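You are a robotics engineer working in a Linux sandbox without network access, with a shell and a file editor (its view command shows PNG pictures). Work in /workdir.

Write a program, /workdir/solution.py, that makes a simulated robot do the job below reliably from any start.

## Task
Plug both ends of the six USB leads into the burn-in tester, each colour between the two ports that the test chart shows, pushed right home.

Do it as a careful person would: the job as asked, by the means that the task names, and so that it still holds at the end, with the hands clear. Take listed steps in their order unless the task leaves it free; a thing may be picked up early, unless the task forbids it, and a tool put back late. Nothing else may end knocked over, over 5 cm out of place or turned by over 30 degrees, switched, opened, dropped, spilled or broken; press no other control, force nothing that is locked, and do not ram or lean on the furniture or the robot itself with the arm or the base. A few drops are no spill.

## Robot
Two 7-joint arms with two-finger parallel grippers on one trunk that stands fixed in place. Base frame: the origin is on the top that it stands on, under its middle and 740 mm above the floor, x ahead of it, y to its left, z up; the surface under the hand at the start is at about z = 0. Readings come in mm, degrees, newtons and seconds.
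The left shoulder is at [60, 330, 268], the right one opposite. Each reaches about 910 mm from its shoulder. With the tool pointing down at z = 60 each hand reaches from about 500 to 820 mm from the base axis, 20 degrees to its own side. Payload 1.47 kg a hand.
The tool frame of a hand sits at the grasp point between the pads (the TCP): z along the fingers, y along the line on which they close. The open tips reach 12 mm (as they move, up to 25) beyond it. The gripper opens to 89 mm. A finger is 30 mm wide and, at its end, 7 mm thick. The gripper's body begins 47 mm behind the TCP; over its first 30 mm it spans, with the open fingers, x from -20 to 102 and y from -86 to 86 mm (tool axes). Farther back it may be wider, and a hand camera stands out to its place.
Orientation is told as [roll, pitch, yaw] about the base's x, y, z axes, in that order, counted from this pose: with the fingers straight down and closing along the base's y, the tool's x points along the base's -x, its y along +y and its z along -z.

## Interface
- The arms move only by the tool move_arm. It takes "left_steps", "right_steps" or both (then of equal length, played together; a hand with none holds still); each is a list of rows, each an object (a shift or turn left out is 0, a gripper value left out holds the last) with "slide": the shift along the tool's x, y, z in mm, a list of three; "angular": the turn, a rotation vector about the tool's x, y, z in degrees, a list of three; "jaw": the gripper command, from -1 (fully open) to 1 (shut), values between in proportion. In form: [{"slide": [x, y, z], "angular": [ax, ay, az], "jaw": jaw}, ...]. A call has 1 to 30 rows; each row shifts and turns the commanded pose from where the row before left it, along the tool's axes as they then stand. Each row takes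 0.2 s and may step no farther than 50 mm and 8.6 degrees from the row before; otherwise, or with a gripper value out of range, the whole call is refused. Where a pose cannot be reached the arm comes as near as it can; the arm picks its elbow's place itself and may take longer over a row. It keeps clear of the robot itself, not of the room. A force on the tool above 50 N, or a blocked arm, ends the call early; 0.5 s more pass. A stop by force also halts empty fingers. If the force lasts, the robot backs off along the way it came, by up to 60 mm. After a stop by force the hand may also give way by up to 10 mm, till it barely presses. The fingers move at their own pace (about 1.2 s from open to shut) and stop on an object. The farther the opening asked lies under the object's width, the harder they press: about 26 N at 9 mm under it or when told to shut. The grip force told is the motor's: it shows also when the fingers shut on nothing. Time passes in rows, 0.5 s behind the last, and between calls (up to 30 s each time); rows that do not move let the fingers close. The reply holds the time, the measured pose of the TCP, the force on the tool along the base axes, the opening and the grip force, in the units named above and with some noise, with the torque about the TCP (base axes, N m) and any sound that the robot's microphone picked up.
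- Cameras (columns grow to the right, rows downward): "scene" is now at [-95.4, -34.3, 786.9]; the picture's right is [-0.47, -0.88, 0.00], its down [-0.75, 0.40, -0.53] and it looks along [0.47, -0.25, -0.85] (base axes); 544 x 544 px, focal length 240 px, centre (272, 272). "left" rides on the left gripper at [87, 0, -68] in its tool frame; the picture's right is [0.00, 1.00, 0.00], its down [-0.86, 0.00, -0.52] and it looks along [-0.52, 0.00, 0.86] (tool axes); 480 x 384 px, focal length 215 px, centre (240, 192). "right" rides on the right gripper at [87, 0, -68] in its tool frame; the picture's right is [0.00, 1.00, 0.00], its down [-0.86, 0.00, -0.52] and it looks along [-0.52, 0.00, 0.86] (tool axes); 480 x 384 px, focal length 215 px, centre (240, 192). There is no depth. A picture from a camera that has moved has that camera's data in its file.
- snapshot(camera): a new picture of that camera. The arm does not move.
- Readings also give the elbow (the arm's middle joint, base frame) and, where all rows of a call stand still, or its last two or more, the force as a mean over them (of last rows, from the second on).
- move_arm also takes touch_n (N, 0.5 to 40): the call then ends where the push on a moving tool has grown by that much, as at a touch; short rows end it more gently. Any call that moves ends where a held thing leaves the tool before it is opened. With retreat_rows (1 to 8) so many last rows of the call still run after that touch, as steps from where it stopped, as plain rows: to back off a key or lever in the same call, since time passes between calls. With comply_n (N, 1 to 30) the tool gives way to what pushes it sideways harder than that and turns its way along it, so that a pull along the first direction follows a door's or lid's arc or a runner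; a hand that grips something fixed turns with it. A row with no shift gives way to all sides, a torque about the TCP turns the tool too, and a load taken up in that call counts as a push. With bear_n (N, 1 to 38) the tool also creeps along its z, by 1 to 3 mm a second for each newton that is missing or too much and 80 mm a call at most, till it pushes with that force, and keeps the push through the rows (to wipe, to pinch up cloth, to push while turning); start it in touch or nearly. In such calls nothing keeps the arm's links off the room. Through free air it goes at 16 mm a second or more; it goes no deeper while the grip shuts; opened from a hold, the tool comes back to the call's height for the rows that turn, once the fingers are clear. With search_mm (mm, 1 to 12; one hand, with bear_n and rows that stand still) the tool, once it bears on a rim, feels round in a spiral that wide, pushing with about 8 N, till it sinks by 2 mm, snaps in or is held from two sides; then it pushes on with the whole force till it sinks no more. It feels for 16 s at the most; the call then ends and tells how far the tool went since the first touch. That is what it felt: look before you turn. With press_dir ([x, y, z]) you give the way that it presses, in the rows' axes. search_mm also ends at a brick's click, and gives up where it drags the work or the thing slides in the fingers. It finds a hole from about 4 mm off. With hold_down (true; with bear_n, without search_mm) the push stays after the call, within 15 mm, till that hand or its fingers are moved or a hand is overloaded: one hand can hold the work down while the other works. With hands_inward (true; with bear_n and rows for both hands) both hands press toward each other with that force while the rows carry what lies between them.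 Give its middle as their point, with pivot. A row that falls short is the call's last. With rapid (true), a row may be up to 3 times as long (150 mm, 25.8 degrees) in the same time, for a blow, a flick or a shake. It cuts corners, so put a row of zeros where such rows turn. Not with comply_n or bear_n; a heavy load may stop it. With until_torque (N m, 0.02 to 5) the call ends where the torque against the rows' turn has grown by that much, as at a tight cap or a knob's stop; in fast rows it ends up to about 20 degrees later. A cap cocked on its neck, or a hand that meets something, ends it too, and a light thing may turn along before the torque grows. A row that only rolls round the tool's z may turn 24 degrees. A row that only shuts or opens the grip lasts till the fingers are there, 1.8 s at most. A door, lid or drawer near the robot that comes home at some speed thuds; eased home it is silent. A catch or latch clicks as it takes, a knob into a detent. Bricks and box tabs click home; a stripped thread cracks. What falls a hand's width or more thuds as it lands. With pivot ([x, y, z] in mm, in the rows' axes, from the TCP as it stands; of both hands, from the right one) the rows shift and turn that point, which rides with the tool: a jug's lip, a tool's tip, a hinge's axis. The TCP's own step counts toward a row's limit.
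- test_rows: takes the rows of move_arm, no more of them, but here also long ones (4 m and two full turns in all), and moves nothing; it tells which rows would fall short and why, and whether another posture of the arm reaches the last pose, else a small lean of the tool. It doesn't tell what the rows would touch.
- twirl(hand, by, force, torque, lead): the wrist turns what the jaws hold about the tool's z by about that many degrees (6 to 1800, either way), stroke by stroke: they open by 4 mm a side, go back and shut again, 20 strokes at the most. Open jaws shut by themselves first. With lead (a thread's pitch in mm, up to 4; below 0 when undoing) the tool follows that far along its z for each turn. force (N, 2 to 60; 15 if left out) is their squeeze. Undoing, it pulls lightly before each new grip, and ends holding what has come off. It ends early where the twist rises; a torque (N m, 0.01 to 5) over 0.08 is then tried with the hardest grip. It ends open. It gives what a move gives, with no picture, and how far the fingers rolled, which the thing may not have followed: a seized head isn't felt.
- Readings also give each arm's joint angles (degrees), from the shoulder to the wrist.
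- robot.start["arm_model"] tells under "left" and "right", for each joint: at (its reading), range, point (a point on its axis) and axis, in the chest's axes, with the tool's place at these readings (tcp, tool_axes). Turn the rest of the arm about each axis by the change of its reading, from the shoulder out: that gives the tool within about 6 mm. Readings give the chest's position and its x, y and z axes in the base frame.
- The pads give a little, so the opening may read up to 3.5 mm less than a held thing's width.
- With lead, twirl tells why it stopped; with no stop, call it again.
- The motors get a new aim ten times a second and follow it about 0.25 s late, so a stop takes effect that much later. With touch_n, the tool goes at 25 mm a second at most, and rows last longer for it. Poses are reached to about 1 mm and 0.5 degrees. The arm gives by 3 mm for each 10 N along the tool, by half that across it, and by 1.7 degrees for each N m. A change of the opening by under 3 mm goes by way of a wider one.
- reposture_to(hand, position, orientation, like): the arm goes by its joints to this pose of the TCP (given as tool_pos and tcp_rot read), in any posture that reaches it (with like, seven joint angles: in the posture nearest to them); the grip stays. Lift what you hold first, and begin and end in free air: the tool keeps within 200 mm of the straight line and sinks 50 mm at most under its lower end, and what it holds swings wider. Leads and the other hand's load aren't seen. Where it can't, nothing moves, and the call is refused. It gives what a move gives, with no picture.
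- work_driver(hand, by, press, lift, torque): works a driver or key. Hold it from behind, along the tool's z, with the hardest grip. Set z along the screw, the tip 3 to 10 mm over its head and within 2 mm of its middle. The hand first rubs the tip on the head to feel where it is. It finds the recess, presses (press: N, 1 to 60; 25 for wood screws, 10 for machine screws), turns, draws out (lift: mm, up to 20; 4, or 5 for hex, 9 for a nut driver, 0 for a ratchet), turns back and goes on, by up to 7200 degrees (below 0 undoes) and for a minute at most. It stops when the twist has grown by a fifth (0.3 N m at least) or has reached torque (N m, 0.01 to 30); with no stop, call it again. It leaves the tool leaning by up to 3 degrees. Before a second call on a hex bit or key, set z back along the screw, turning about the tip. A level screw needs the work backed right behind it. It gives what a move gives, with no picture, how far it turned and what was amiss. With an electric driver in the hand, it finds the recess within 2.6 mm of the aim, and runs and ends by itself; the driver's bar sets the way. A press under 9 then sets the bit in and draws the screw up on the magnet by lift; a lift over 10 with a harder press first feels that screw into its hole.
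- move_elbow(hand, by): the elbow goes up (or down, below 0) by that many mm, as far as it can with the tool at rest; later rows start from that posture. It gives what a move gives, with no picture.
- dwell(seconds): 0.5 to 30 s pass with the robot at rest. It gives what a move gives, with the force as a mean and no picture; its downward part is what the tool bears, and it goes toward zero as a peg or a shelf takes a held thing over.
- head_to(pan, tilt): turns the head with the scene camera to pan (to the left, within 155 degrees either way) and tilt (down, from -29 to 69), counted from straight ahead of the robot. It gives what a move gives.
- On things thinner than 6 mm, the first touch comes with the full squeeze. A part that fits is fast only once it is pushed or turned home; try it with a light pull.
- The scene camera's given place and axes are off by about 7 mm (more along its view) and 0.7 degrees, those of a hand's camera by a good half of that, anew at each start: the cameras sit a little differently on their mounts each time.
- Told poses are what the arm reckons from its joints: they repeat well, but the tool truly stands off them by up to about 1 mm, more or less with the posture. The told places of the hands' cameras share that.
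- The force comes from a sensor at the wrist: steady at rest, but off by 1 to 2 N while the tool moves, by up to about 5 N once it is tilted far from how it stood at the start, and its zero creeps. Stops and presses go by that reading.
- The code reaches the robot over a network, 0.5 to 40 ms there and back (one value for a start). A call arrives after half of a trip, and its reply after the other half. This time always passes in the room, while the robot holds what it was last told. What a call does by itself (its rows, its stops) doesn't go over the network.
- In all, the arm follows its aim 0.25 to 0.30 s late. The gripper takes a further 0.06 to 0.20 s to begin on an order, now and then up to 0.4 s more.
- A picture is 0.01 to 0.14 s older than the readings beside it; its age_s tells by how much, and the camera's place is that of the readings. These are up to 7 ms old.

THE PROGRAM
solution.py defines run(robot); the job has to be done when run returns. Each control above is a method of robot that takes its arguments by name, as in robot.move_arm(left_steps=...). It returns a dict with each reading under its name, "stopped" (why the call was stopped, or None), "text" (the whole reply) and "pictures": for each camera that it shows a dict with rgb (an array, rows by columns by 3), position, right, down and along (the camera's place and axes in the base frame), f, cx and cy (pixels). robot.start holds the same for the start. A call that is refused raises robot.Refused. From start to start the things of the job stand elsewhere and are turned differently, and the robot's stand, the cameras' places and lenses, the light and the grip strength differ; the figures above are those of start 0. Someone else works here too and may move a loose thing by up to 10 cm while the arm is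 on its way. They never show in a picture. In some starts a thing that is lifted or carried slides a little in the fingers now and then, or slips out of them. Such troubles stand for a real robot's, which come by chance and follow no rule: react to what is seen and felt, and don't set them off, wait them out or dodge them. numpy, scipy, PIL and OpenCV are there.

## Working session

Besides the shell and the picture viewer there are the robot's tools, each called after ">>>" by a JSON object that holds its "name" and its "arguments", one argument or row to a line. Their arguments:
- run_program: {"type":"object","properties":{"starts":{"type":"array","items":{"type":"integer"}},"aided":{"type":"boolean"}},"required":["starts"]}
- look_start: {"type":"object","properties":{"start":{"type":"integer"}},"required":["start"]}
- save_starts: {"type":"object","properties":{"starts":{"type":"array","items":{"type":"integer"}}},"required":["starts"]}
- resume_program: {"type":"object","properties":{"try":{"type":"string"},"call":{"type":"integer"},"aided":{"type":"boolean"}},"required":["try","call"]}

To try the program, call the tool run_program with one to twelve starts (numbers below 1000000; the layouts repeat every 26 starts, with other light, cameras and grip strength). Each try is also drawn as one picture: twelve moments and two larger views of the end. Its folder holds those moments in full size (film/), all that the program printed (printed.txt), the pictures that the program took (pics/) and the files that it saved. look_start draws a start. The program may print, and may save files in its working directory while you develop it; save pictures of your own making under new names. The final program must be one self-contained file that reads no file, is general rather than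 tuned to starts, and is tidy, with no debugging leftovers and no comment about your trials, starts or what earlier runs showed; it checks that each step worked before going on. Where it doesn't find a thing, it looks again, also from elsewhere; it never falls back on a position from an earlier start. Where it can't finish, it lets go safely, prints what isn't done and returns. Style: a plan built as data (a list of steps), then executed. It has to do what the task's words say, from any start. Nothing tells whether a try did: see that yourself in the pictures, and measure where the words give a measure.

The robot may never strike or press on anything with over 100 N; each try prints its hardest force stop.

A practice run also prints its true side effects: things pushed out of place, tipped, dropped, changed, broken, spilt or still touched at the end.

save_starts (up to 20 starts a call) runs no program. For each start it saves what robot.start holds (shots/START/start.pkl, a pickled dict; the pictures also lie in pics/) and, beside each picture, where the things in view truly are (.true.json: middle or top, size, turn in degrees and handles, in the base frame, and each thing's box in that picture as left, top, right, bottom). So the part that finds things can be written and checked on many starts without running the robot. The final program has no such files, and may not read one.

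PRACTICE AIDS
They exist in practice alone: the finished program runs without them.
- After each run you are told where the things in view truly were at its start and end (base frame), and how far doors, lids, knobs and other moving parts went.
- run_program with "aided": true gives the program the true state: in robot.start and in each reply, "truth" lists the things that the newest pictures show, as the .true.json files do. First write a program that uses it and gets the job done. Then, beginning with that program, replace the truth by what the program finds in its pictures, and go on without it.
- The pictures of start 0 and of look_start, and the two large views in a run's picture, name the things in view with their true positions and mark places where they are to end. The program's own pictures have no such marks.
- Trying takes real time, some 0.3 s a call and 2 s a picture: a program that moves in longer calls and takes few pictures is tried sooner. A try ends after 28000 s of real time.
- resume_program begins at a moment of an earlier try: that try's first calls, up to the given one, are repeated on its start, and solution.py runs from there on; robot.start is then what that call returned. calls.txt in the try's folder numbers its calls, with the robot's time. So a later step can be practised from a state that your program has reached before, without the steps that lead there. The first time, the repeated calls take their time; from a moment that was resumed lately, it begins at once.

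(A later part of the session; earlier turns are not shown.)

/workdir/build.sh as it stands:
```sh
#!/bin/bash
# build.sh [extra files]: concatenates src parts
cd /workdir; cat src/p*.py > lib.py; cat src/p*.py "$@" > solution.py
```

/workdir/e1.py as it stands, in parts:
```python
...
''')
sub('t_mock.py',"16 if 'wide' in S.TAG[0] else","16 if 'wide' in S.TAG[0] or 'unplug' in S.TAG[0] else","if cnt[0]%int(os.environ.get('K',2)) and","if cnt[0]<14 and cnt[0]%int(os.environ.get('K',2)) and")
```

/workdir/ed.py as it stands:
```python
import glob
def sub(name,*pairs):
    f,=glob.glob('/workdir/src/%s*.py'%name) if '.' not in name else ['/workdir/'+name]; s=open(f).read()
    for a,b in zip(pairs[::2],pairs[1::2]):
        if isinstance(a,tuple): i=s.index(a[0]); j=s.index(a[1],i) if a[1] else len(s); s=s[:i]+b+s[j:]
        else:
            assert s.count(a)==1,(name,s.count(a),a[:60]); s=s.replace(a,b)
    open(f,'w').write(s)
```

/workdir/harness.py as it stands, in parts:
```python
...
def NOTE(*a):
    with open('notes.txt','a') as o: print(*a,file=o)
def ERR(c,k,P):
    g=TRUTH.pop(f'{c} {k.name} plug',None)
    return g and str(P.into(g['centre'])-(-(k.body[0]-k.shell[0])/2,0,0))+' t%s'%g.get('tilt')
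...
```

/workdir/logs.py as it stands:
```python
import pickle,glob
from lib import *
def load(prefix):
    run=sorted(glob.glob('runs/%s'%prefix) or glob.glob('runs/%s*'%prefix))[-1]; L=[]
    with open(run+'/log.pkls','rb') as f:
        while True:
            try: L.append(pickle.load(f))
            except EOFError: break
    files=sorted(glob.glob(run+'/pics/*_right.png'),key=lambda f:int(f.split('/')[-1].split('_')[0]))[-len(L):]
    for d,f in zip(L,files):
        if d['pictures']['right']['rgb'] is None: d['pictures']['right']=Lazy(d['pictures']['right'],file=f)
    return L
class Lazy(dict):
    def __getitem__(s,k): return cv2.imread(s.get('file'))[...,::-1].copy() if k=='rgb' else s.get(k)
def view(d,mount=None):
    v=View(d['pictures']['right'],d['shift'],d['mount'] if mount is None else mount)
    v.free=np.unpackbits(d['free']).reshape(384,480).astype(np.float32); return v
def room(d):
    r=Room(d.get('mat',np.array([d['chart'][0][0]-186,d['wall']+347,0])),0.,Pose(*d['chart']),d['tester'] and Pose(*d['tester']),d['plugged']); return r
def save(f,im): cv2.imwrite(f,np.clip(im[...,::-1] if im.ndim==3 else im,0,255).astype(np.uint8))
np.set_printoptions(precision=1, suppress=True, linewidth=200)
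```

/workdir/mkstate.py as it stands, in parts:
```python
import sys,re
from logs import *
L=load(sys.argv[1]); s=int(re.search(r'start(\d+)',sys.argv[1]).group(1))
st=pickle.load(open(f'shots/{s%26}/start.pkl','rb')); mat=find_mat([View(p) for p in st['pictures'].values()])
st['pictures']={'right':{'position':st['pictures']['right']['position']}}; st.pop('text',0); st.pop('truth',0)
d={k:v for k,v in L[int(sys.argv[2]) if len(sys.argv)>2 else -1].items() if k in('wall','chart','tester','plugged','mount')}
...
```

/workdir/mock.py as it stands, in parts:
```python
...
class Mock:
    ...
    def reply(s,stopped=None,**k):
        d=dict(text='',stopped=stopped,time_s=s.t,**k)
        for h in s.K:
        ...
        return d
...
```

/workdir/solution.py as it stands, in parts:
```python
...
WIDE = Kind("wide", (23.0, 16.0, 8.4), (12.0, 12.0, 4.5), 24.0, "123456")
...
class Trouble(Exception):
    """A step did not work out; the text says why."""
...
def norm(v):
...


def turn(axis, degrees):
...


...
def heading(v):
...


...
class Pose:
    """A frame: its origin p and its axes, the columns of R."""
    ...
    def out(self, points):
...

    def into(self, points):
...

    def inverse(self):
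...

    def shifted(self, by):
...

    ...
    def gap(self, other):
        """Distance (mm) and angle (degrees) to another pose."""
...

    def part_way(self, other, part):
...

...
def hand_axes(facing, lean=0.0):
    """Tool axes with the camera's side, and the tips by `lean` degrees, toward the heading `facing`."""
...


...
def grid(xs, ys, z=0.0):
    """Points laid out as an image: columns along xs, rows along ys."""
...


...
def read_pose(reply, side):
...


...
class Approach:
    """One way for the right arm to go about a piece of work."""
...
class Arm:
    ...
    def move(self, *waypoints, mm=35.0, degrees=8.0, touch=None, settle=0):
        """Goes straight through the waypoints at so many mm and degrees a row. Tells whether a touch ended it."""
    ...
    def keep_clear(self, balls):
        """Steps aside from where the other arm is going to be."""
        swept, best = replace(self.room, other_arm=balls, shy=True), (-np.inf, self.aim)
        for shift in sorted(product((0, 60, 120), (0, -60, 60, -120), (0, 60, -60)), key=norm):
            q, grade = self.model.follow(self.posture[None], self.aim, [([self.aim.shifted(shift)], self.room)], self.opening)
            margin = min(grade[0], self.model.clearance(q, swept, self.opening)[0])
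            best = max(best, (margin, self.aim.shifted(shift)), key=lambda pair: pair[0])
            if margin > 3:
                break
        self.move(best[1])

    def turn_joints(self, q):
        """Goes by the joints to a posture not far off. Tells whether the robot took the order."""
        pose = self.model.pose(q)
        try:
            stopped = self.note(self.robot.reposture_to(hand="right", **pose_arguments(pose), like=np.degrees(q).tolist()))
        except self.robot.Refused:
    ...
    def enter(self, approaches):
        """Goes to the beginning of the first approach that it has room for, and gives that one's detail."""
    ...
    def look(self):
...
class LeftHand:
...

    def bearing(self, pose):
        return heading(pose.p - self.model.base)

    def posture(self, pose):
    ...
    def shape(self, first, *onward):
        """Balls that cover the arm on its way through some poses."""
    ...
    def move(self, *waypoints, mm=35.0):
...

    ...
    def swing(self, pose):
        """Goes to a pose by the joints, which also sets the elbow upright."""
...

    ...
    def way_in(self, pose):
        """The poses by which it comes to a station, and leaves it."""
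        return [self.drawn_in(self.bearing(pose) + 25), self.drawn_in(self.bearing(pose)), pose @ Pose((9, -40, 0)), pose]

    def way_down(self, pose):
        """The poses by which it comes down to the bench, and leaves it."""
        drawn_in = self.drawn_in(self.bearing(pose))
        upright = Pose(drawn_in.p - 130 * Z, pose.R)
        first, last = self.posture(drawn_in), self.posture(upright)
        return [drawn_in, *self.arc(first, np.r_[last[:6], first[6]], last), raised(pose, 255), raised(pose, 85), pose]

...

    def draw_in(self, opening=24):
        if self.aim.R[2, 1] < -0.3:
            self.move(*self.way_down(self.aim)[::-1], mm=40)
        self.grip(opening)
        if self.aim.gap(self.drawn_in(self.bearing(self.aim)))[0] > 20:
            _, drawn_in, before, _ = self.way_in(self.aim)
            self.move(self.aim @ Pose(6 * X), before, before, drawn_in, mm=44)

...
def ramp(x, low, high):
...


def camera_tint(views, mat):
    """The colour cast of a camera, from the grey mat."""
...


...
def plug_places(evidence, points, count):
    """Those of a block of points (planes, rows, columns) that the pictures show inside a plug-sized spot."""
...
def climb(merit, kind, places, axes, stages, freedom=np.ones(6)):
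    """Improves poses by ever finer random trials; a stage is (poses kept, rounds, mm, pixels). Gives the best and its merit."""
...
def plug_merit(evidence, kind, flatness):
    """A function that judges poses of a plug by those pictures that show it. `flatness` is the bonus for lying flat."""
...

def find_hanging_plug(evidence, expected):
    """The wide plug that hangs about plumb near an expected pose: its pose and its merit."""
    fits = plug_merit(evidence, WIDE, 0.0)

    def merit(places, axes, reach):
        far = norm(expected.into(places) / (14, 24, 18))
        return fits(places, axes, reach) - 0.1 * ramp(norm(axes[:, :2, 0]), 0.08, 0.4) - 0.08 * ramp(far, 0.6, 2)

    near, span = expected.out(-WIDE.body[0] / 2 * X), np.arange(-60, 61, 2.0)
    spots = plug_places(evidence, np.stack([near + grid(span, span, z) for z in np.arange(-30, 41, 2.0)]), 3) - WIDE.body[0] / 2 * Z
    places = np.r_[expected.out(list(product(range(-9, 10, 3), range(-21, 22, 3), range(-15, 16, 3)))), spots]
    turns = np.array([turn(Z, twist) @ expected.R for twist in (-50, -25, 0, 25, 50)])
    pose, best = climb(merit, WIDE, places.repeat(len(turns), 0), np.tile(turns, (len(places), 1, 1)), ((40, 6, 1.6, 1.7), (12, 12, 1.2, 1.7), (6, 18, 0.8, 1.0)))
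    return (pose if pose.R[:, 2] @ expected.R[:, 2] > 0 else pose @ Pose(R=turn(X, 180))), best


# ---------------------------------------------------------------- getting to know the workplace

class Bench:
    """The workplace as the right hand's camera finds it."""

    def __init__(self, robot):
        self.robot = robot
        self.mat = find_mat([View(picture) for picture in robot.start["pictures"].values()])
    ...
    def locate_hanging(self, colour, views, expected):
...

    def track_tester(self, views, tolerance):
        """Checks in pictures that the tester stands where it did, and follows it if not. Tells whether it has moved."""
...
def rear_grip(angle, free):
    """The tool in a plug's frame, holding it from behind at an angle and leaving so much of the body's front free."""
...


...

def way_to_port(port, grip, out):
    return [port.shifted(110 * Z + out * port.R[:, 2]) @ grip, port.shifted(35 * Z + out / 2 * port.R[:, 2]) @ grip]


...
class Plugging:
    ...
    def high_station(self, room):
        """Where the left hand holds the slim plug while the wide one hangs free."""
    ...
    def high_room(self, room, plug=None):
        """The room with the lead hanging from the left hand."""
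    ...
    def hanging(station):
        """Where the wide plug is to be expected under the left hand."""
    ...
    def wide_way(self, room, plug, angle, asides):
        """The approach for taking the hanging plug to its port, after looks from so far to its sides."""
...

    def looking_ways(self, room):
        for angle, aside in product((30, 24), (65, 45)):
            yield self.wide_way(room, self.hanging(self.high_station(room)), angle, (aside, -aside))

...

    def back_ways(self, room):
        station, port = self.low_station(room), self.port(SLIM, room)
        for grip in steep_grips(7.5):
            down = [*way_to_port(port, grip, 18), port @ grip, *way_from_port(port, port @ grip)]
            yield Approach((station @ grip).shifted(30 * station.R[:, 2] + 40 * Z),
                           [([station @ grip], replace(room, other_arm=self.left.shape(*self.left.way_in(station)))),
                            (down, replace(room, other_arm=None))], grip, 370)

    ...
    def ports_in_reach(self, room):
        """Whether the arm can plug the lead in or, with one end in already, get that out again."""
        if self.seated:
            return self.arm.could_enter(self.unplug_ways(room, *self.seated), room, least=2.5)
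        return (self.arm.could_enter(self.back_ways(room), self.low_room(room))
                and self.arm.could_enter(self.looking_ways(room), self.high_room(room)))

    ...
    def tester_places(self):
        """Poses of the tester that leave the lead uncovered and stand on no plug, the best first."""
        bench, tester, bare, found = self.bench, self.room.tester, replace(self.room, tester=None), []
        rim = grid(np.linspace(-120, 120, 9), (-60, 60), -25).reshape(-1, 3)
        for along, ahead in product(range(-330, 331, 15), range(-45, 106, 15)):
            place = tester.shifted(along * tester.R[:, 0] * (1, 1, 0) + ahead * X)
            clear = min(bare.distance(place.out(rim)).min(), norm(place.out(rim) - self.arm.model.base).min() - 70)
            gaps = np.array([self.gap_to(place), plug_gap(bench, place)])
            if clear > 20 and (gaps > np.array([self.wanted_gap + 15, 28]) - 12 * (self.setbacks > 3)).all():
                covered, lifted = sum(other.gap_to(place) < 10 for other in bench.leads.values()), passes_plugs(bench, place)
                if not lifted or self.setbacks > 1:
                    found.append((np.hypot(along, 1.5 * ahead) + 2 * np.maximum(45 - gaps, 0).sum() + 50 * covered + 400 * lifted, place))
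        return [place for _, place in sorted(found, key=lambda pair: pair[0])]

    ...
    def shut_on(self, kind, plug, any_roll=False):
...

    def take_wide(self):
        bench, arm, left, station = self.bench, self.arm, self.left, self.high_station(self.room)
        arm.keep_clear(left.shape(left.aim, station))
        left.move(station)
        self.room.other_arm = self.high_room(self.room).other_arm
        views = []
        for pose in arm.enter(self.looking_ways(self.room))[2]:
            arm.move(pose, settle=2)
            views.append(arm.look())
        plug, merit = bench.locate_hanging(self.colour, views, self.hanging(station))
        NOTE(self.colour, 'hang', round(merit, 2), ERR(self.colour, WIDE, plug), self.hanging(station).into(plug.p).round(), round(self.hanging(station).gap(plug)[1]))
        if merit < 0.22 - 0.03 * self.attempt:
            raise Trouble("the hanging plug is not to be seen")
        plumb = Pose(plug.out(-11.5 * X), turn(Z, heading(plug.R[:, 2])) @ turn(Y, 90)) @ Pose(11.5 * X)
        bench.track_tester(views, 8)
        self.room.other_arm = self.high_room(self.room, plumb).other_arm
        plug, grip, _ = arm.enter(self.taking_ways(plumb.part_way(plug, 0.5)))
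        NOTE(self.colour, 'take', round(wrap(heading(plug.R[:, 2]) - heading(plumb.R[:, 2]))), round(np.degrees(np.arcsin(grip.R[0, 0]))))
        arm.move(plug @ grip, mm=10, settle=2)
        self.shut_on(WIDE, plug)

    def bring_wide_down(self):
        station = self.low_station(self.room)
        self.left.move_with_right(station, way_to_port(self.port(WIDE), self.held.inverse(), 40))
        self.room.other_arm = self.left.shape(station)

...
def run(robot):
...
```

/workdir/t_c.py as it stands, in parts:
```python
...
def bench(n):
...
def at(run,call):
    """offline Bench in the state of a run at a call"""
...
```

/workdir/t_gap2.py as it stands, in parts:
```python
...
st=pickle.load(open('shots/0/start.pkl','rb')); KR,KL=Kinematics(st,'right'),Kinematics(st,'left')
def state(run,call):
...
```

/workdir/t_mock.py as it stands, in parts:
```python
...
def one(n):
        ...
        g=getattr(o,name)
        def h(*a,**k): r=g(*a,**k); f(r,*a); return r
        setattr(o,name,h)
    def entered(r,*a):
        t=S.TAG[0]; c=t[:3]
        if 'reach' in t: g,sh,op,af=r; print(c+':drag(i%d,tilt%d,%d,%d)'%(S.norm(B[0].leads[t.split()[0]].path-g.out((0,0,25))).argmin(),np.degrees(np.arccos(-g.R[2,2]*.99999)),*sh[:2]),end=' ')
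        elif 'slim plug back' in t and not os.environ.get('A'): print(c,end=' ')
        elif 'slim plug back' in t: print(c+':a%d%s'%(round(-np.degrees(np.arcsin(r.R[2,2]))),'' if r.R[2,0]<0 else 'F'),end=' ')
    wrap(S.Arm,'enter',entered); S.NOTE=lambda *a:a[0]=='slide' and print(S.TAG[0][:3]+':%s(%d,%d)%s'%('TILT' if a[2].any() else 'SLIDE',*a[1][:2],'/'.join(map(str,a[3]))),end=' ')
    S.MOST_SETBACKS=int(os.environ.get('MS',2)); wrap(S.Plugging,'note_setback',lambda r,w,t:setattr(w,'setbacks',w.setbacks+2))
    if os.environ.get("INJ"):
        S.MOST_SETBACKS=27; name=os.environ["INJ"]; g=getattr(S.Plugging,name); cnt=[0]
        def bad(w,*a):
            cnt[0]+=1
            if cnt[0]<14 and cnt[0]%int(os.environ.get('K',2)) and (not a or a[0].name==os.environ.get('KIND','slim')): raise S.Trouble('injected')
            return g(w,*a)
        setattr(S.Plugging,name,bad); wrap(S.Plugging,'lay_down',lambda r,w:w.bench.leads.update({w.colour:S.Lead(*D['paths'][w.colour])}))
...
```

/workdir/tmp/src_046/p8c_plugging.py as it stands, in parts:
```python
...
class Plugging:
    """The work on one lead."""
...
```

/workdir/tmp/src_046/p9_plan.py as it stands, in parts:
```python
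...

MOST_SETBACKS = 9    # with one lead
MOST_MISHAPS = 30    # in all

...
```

```bash
cd /workdir && export OMP_NUM_THREADS=1 OPENBLAS_NUM_THREADS=1 && python - <<'E'
from ed import sub
sub('p3',
'''    def bearing(self, pose):
        return heading(pose.p - self.model.base)
''','''    def behind(self, pose, aside=0.0):
        """Where it is drawn in before it reaches for a pose: not so far round that it would brush the right shoulder."""
        return self.drawn_in(max(heading(pose.p - self.model.base), -58) + aside)
''',
"[self.drawn_in(self.bearing(pose) + 25), self.drawn_in(self.bearing(pose)), pose @","[self.behind(pose, 25), self.behind(pose), pose @",
"        drawn_in = self.drawn_in(self.bearing(pose))\n","        drawn_in = self.behind(pose)\n",
("    def draw_in(self",None),'''    def _draw_in(self, opening):
        if self.aim.R[2, 1] < -0.3:
            self.move(*self.way_down(self.aim)[::-1], mm=40)
        self.grip(opening)
        if self.aim.gap(self.behind(self.aim))[0] > 20:
            _, drawn_in, before, _ = self.way_in(self.aim)
            self.move(self.aim @ Pose(6 * X), before, before, drawn_in, mm=44)

    def draw_in(self, opening):
        """Where the two arms have come too near to move on, first this one gives room, and then both."""
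        for both in (False, True):
            with suppress(FellShort):
                return self._draw_in(opening)
            with suppress(FellShort):
                self.move(self.aim.shifted((35, 45, 0)))
            if both:
                self.arm.keep_clear(self.shape(self.aim))
        return self._draw_in(opening)

    def park(self):
        """Lets go and gets out of the way."""
        self.draw_in(24)
        if self.aim.gap(self.drawn_in(self.PARKED))[0] > 20:
            self.swing(self.drawn_in(self.PARKED))
        self.arm.room.other_arm = None


''',
'''            if margin > 3:
                break
        self.move(best[1])
''','''            if margin > 3:
                break
        NOTE('clear', round(best[0]))
        if best[0] < -12:
            refuges = [Pose((x, self.room.wall_y + y, z), hand_axes(facing)) for facing, x, y, z in product((0, 180), (400, 470), (170, 260), (300, 400))]
            with suppress(NoWay):
                return self.enter(Approach(pose, [([pose], replace(swept, shy=False))], None) for pose in refuges)
        return self.move(best[1])
''',
'"""Steps aside from where the other arm is going to be."""','"""Steps aside from where the other arm is going to be or, if that is not enough, goes over to the wall\'s side."""')
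sub('p6b',('def find_hanging_plug',None),'''def find_hanging_plug(evidence, expected):
    """The wide plug that hangs near an expected pose, about plumb unless its cable has a kink: its pose and its merit."""
    fits, random = plug_merit(evidence, WIDE, 0.0), np.random.default_rng(0)

    def merit(places, axes, reach):
        far = norm(expected.into(places) / (14, 24, 18))
        return fits(places, axes, reach) - 0.1 * ramp(norm(axes[:, :2, 0]), 0.08, 0.4) - 0.08 * ramp(far, 0.6, 2)

    near, span, fine = expected.out(-WIDE.body[0] / 2 * X), np.arange(-60, 61, 2.0), ((14, 12, 1.2, 1.7), (6, 18, 0.8, 1.0))
    spots = plug_places(evidence, np.stack([near + grid(span, span, z) for z in np.arange(-30, 41, 2.0)]), 3) - WIDE.body[0] / 2 * Z
    places = np.r_[expected.out(list(product(range(-9, 10, 3), range(-21, 22, 3), range(-15, 16, 3)))), spots]
    turns = np.array([turn(Z, twist) @ expected.R for twist in (-50, -25, 0, 25, 50)])
    plumb = climb(merit, WIDE, places.repeat(len(turns), 0), np.tile(turns, (len(places), 1, 1)), ((40, 6, 1.6, 1.7), *fine))

    trials = random.uniform((-50, -50, -5, -90, -45, -45), (50, 50, 60, 90, 45, 45), (30000, 6))
    turns = Rotation.from_euler("zxy", trials[:, 3:], degrees=True).as_matrix() @ expected.R
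    askew = climb(lambda *pose: fits(*pose) - 0.12, WIDE, expected.p + trials[:, :3], turns, ((60, 6, 2.5, 3.0), *fine))
    pose, best = max(plumb, askew, key=lambda found: found[1])
    NOTE('  plumb/askew', round(plumb[1], 2), round(askew[1], 2), round(plumb[0].gap(askew[0])[0]))
    return (pose if pose.R[:, 2] @ expected.R[:, 2] > 0 else pose @ Pose(R=turn(X, 180))), best


''')
sub('p8c',
'def way_to_port(','''def plumbed(plug):
    """A wide plug's pose if it hung plumb, with its middle in the same place."""
    middle = Pose(-WIDE.body[0] / 2 * X)
    return Pose((plug @ middle).p, Rotation.align_vectors([-Z], [plug.R[:, 0]])[0].as_matrix() @ plug.R) @ middle.inverse()


def way_to_port(''',
('    def looking_ways','    def back_ways'),'''    def looking_ways(self, room, plug):
        for angle, aside in product((30, 24), (65, 45)):
            yield self.wide_way(room, plug, angle, (aside, -aside))

    def taking_ways(self, plug):
        """The approaches for gripping the hanging plug. The fingers can straighten it somewhat."""
        plumb = plumbed(plug)
        parts = (0.9, 0.6) if plumb.gap(plug)[1] > 15 else (0.5,)
        for twist, part, angle in product((0, 180, 8, -8, 172, -172, 15, -15, 165, -165), parts, (30, 24, 38)):
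            yield self.wide_way(self.room, plumb.part_way(plug, part) @ Pose(R=turn(X, twist)), angle, ())

''',
"self.looking_ways(room), self.high_room(room)","self.looking_ways(room, self.hanging(self.high_station(room))), self.high_room(room)",
"found.append((np.hypot(along, 1.5 * ahead) + 2 * np.maximum(45 - gaps, 0).sum() + 50 * covered + 400 * lifted, place))",
'''cramped = np.maximum(45 - gaps, 0).sum() + max(290 - place.p[0], 0)
                    found.append((np.hypot(along, 1.5 * ahead) + 2 * cramped + 50 * covered + 400 * lifted, place))''',
('    def take_wide(self)','    def bring_wide_down'),'''    def find_wide(self, expected):
        """The hanging plug's pose. If it is not where the first looks are aimed, a finger may hide it, so it is looked at again."""
        arm, views, plug, merit = self.arm, [], expected, 0
        for _ in range(2):
            try:
                looks = arm.enter(self.looking_ways(self.room, expected))[2]
            except NoWay:
                if views:
                    break
                raise
            for pose in looks:
                arm.move(pose, settle=2)
                views.append(arm.look())
            plug, merit = self.bench.locate_hanging(self.colour, views[-len(looks):], expected)
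            NOTE(self.colour, 'hang', round(merit, 2), ERR(self.colour, WIDE, plug), expected.into(plug.p).round(), round(expected.gap(plug)[1]))
            self.room.other_arm = self.high_room(self.room, plumbed(plug)).other_arm
            if expected.gap(plug)[0] < 18:
                break
            expected = Pose(plumbed(plug).p, expected.R)
        if merit < 0.22 - 0.03 * self.attempt:
            raise Trouble("the hanging plug is not to be seen")
        self.bench.track_tester(views[-3:], 8)
        return plug

    def take_wide(self):
        arm, left, station = self.arm, self.left, self.high_station(self.room)
        arm.keep_clear(left.shape(left.aim, station))
        left.move(station)
        self.room.other_arm = self.high_room(self.room).other_arm
        plug, grip, _ = arm.enter(self.taking_ways(self.find_wide(self.hanging(station))))
        NOTE(self.colour, 'take', round(plumbed(plug).gap(plug)[1]), round(np.degrees(np.arcsin(grip.R[0, 0]))))
        arm.move(plug @ grip, mm=10, settle=2)
        self.shut_on(WIDE, plug)

''')
E
./build.sh harness.py; python -c "
import scipy; print(scipy.__version__)
from solution import *
P=Pose((1,2,3),turn(Z,40)@turn(X,20)@turn(Y,80)); Q=plumbed(P); print(Q.R,Q.gap(P),P.out(-11.5*X),Q.out(-11.5*X))
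P=Pose((1,2,3),turn(Z,40)@turn(Y,90)); print(plumbed(P).gap(P))"
cat > t_hang2.py <<'E'
from logs import *
import solution as S,sys
from multiprocessing import Pool
def one(run):
    A=load(run[5:]); b=S.Bench.__new__(S.Bench); R=room(A[9]); b.tint=camera_tint([view(d) for d in A[1:8]],R.mat); out=[]
    I=[i for i,d in enumerate(A) if 'take the hanging' in d['tag']]
    for k in range(0,len(I)-2,3):
        J=I[k:k+3]; c=A[J[0]]['tag'].split()[0]; b.room=room(A[J[0]]); V=[view(A[i]) for i in J]; E=S.read_pose(A[J[-1]]['reply'],'right')@S.rear_grip(30,2.5).inverse()@S.Pose((0,0,-35)); E=S.plumbed(E)
        N=[]; S.NOTE=lambda *a:N.append(a[1:]); P,m=b.locate_hanging(c,V,E); out.append((run[5:],c,*N[-1],round(E.gap(P)[0]),round(S.plumbed(P).gap(P)[1])))
    return out
O=sum(Pool(2).map(one,sorted(r for a in sys.argv[1:] for r in glob.glob('runs/%s*'%a))),[])
for o in O:
    if o[3]>o[2]-.05 or o[5]>=18: print(o)
print(len(O),np.percentile([o[2]-o[3] for o in O],[5,25,50]).round(2).tolist(),np.percentile([o[6] for o in O],[50,90]))
E
time python t_hang2.py 046 042_start175 045_start217
```

```text
1.16.1
[[ 0.  -0.6  0.8]
 [ 0.   0.8  0.6]
 [-1.  -0.   0. ]] (4.4415442149823825, 22.268744495296882) [ 2.  -2.3 13.6] [ 2.  -2.3 13.6]
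(2.531698018113677e-15, 1.272221872585407e-14)
('042_start175', 'red', 0.29, 0.31, 0, 23, 19)
('042_start175', 'red', 0.28, 0.3, 0, 23, 21)
('042_start175', 'green', 0.54, 0.46, 11, 25, 5)
('045_start217', 'black', 0.48, 0.36, 6, 29, 5)
('045_start217', 'black', 0.42, 0.37, 0, 27, 5)
('045_start217', 'black', 0.35, 0.29, 0, 25, 4)
('045_start217', 'black', 0.43, 0.38, 1, 26, 5)
('045_start217', 'black', 0.46, 0.38, 0, 26, 5)
('045_start217', 'black', 0.33, 0.27, 1, 24, 4)
('046_start237', 'white', 0.37, 0.26, 0, 18, 3)
('046_start243', 'red', 0.51, 0.26, 3, 21, 5)
('046_start249', 'red', 0.58, 0.46, 36, 22, 4)
('046_start249', 'red', 0.48, 0.4, 0, 25, 4)
('046_start253', 'white', 0.28, 0.38, 12, 32, 38)
('046_start253', 'white', 0.2, 0.41, 11, 35, 42)
('046_start253', 'white', 0.27, 0.35, 14, 39, 42)
('046_start253', 'white', 0.19, 0.42, 14, 43, 35)
('046_start253', 'white', 0.3, 0.44, 19, 41, 34)
97 [-0.03, 0.11, 0.12] [4. 5.]
real	1m31.838s
user	2m42.810s
sys	0m12.204s
```

```bash
cd /workdir && export OMP_NUM_THREADS=1 OPENBLAS_NUM_THREADS=1 && python - <<'E'
from ed import sub
sub('p6b',"(-50, -50, -5, -90","(-50, -50, -12, -90")
sub('p8c',('    def find_wide','    def take_wide'),'''    def find_wide(self, expected):
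        """The hanging plug's pose, from looks at where it is expected."""
        arm, views = self.arm, []
        for pose in arm.enter(self.looking_ways(self.room, expected))[2]:
            arm.move(pose, settle=2)
            views.append(arm.look())
        plug, merit = self.bench.locate_hanging(self.colour, views, expected)
        NOTE(self.colour, 'hang', round(merit, 2), ERR(self.colour, WIDE, plug), expected.into(plug.p).round(), round(expected.gap(plug)[1]))
        if merit < 0.22 - 0.03 * self.attempt:
            raise Trouble("the hanging plug is not to be seen")
        self.bench.track_tester(views, 8)
        self.room.other_arm = self.high_room(self.room, plumbed(plug)).other_arm
        return plug

''',
'''        plug, grip, _ = arm.enter(self.taking_ways(self.find_wide(self.hanging(station))))
''','''        expected = self.hanging(station)
        plug = self.find_wide(expected)
        if expected.gap(plug)[0] > 18:    # so far off, it may have been partly behind a finger
            with suppress(NoWay):
                plug = self.find_wide(Pose(plumbed(plug).p, expected.R))
        plug, grip, _ = arm.enter(self.taking_ways(plug))
''')
sub('t_mock.py',"S.NOTE=lambda *a:a[0]=='slide' and","S.NOTE=lambda *a:a[0]=='clear' and a[1]<0 and print('clear%d'%a[1],end=' ') or a[0]=='slide' and")
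E
./build.sh harness.py; time timeout 570 python t_mock.py | cut -c1-330
```

```text
0 [cpu 33 t 1005 gap 13] blu whi gre yel:drag(i11,tilt0,40,60) yel bla:TILT(-27,135)4/20/-15 bla red:TILT(-6,-240)20/4/-15 red put:SLIDE(33,105)20/4/-15
1 [cpu 25 t 743 gap 13] red:drag(i20,tilt0,20,40) red bla whi yel gre blu:drag(i20,tilt6,0,100) blu
2 [cpu 62 t 1061 gap 9] bla:drag(i0,tilt25,60,60) bla whi red:SLIDE(-38,-29)20/20/-15 red yel:drag(i5,tilt25,100,-20) yel:drag(i32,tilt0,40,0) yel:drag(i26,tilt0,100,20) yel:drag(i8,tilt0,80,20) yel blu:drag(i8,tilt6,60,0) blu gre put:SLIDE(38,29)20/20/-15
3 [cpu 21 t 939 gap 13] whi blu gre yel bla red:TILT(-16,-45)20/20/-30 red put:SLIDE(16,45)20/20/-30
4 [cpu 62 t 1334 gap 8] bla whi:drag(i35,tilt0,200,-40) whi yel blu gre:drag(i23,tilt6,100,-20) gre:drag(i1,tilt7,100,-60) gre red:TILT(46,-105)27/4/-15 red:drag(i1,tilt7,-40,-140) red put:SLIDE(-45,103)27/4/-15
5 [cpu 25 t 920 gap 13] whi:drag(i8,tilt6,80,40) whi yel bla gre blu red:TILT(28,-101)20/20/-30 red put:SLIDE(-28,101)20/20/-30
6 [cpu 36 t 895 gap 13] red bla whi:drag(i14,tilt0,140,-20) whi yel gre:drag(i1,tilt0,160,-40) gre blu:drag(i56,tilt6,80,180) blu
7 [cpu 32 t 889 gap 9] yel:drag(i20,tilt0,60,-20) yel bla:drag(i8,tilt0,40,20) bla blu gre whi red:SLIDE(-17,-15)20/20/-15 red
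8 [cpu 35 t 995 gap 13] red whi yel:drag(i14,tilt0,60,60) yel blu gre bla:TILT(25,105)20/20/-15 bla:drag(i23,tilt0,140,-120) bla put:SLIDE(-25,-105)20/20/-15
9 [cpu 56 t 1077 gap 12] bla:drag(i5,tilt25,100,-20) bla whi yel:drag(i50,tilt0,100,160) yel:drag(i1,tilt0,40,-20) yel gre blu:drag(i5,tilt25,160,0) blu red:TILT(10,-90)20/4/-15 red put:SLIDE(-10,86)20/4/-15
10 [cpu 33 t 838 gap 11] bla yel:drag(i29,tilt0,120,40) yel blu:drag(i1,tilt7,80,20) blu gre red whi:drag(i17,tilt0,20,80) whi
11 [cpu 30 t 942 gap 13] bla whi:drag(i1,tilt7,80,0) whi red:SLIDE(-12,-28)20/20/-15 red yel blu:drag(i1,tilt0,80,40) blu gre put:SLIDE(12,28)20/20/-15
12 [cpu 49 t 971 gap 7] red:TILT(-41,-28)20/20/-15 red whi yel:drag(i47,tilt0,120,-40) yel:drag(i14,tilt0,0,-60) yel blu:drag(i0,tilt25,100,-40) blu bla:TILT(6,56)20/20/-15 bla gre put:SLIDE(34,-28)20/20/-15
13 [cpu 27 t 951 gap 13] yel:drag(i0,tilt25,80,0) yel bla whi gre blu red:TILT(38,-103)20/20/-30 red put:SLIDE(-38,102)20/20/-30
14 [cpu 32 t 1029 gap 13] whi yel gre blu:drag(i14,tilt6,80,80) blu bla:TILT(15,89)4/20/-15 bla red:TILT(-31,-177)4/4/-15 red put:SLIDE(16,92)20/4/-15
15 [cpu 56 t 1233 gap 13] bla:drag(i23,tilt0,80,-120) bla yel blu gre red:TILT(14,-134)20/4/-15 red:drag(i20,tilt0,100,160) red whi:drag(i0,tilt25,60,60) whi put:SLIDE(-14,134)20/4/-15
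16 [cpu 26 t 893 gap 13] red whi yel:drag(i8,tilt0,60,0) yel gre blu bla:TILT(13,101)20/20/-15 bla put:SLIDE(-13,-101)20/20/-15
18 [cpu 37 t 947 gap 13] yel:drag(i11,tilt25,100,-100) yel red lead: pick it up: the arm has no room for it 163
whi blu:drag(i1,tilt0,80,20) blu gre bla:TILT(-22,118)20/20/-15 bla:drag(i1,tilt0,60,-140) bla put:TILT(22,-118)20/20/-15 Not done: the red lead is not plugged in at both ends.
19 [cpu 39 t 1212 gap 13] blu gre whi:drag(i1,tilt0,80,80) whi yel bla:TILT(-11,135)4/20/-15 bla red:TILT(-6,-225)20/4/-15 red:drag(i8,tilt0,100,80) red put:SLIDE(18,90)20/4/0
20 [cpu 25 t 942 gap 13] yel whi:drag(i1,tilt0,60,-100) whi bla gre blu red:TILT(-43,-134)42/4/-15 red put:SLIDE(42,132)42/4/-15
21 [cpu 32 t 770 gap 13] red bla:drag(i5,tilt25,60,-80) bla yel whi gre blu:drag(i1,tilt7,0,80) blu
22 [cpu 37 t 992 gap 13] yel bla red:drag(i14,tilt0,140,20) red whi gre:drag(i8,tilt0,40,-60) gre blu:drag(i8,tilt6,0,80) blu
23 [cpu 26 t 773 gap 13] red yel bla:drag(i8,tilt6,120,0) bla whi blu gre:drag(i1,tilt0,0,-80) gre
24 [cpu 38 t 858 gap 13] red bla:drag(i17,tilt25,120,40) bla yel:drag(i20,tilt0,120,20) yel whi gre blu:drag(i17,tilt0,100,80) blu
25 [cpu 38 t 957 gap 13] bla:drag(i8,tilt0,80,-60) bla red:drag(i8,tilt0,100,40) red whi yel blu gre:drag(i0,tilt25,80,60) gre
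real	7m38.311s
user	14m48.335s
sys	0m15.570s
```

```bash
cd /workdir && export OMP_NUM_THREADS=1 OPENBLAS_NUM_THREADS=1 && (WHY='pick it up' python t_mock.py 18 | cut -c1-400 | head -6) & cd /workdir; export OMP_NUM_THREADS=1 OPENBLAS_NUM_THREADS=1; cat > t_ref.py <<'E'
from t_c import *
from t_gap2 import state
import time
S.NOTE=print
for call in (1037,1523):
    b=at('046_start249',call); R=b.robot; R.q['left']=state('046_start249',call)[1]; R.aim['left']=R.K['left'].pose(R.q['left']); R.w['left']=7; b.arm.reply=R.reply(); b.left.aim=b.left.pose
    w=Plugging(b,'white'); b.room.other_arm=b.left.shape(b.left.aim); st=w.high_station(b.room); t=time.time(); R.gap=99
    b.arm.keep_clear(b.left.shape(b.left.aim,st)); print(b.room.tester.p,st.p,b.arm.pose.p,np.degrees(b.arm.posture),round(time.time()-t,1),R.gap); R.gap=99
    b.left.move(st); print(R.gap)
E
python t_ref.py; wait
```

```text
clear -55
[ 241.6 -407.9   47.5] [ 260.5 -463.4  435. ] [ 400.  -522.1  300. ] [-16.  -17.5 -11.7 122.6  -3.6  74.6 -26.2] 0.3 77.66562363326639
15.397389122968306
clear -40
[ 238.8 -376.1   47.9] [ 257.7 -431.7  435. ] [ 400.  -522.1  300. ] [-23.1 -17.2  -5.6 122.6  -1.7  74.5 -27.9] 0.3 37.945199596434435
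21.841172794882795
18 [cpu 42 t 940 gap 13] yel:drag(i11,tilt25,100,-100) yel    WHY red lead: pick it up the arm cannot get there 3 room33 leg0 [ 136 -214 87 ] q[ 107 -28 -35 165 155 -41 -103 ] | 3 J5 leg1 [ 136 -214 27 ] q[ 94 -8 -32 166 168 -21 -123 ]
   WHY red lead: pick it up the arm cannot get there -5 self12 leg1 [ 193 -214 178 ] q[ 78 -28 -25 150 166 -57 46 ] | -29 self19 leg1 [ 179 -214 156 ] q[ 18 -26 18 154 -170 -52 12 ]
red lead: pick it up: the arm has no room for it 163
whi blu:drag(i1,tilt0,80,20) blu:drag(i1,tilt0,60,0) blu gre bla:TILT(-22,118)20/20/-15 bla put:TILT(22,-118)20/20/-15 Not done: the red lead is not plugged in at both ends.
```

```bash
cd /workdir && sed -i 's/^MOST_SETBACKS = 9 /MOST_SETBACKS = 12/; s/^MOST_MISHAPS = 30/MOST_MISHAPS = 36/' src/p9_plan.py && ./build.sh harness.py && grep -n "^MOST" solution.py
```

```text
2374:MOST_SETBACKS = 12   # with one lead
2375:MOST_MISHAPS = 36    # in all
```

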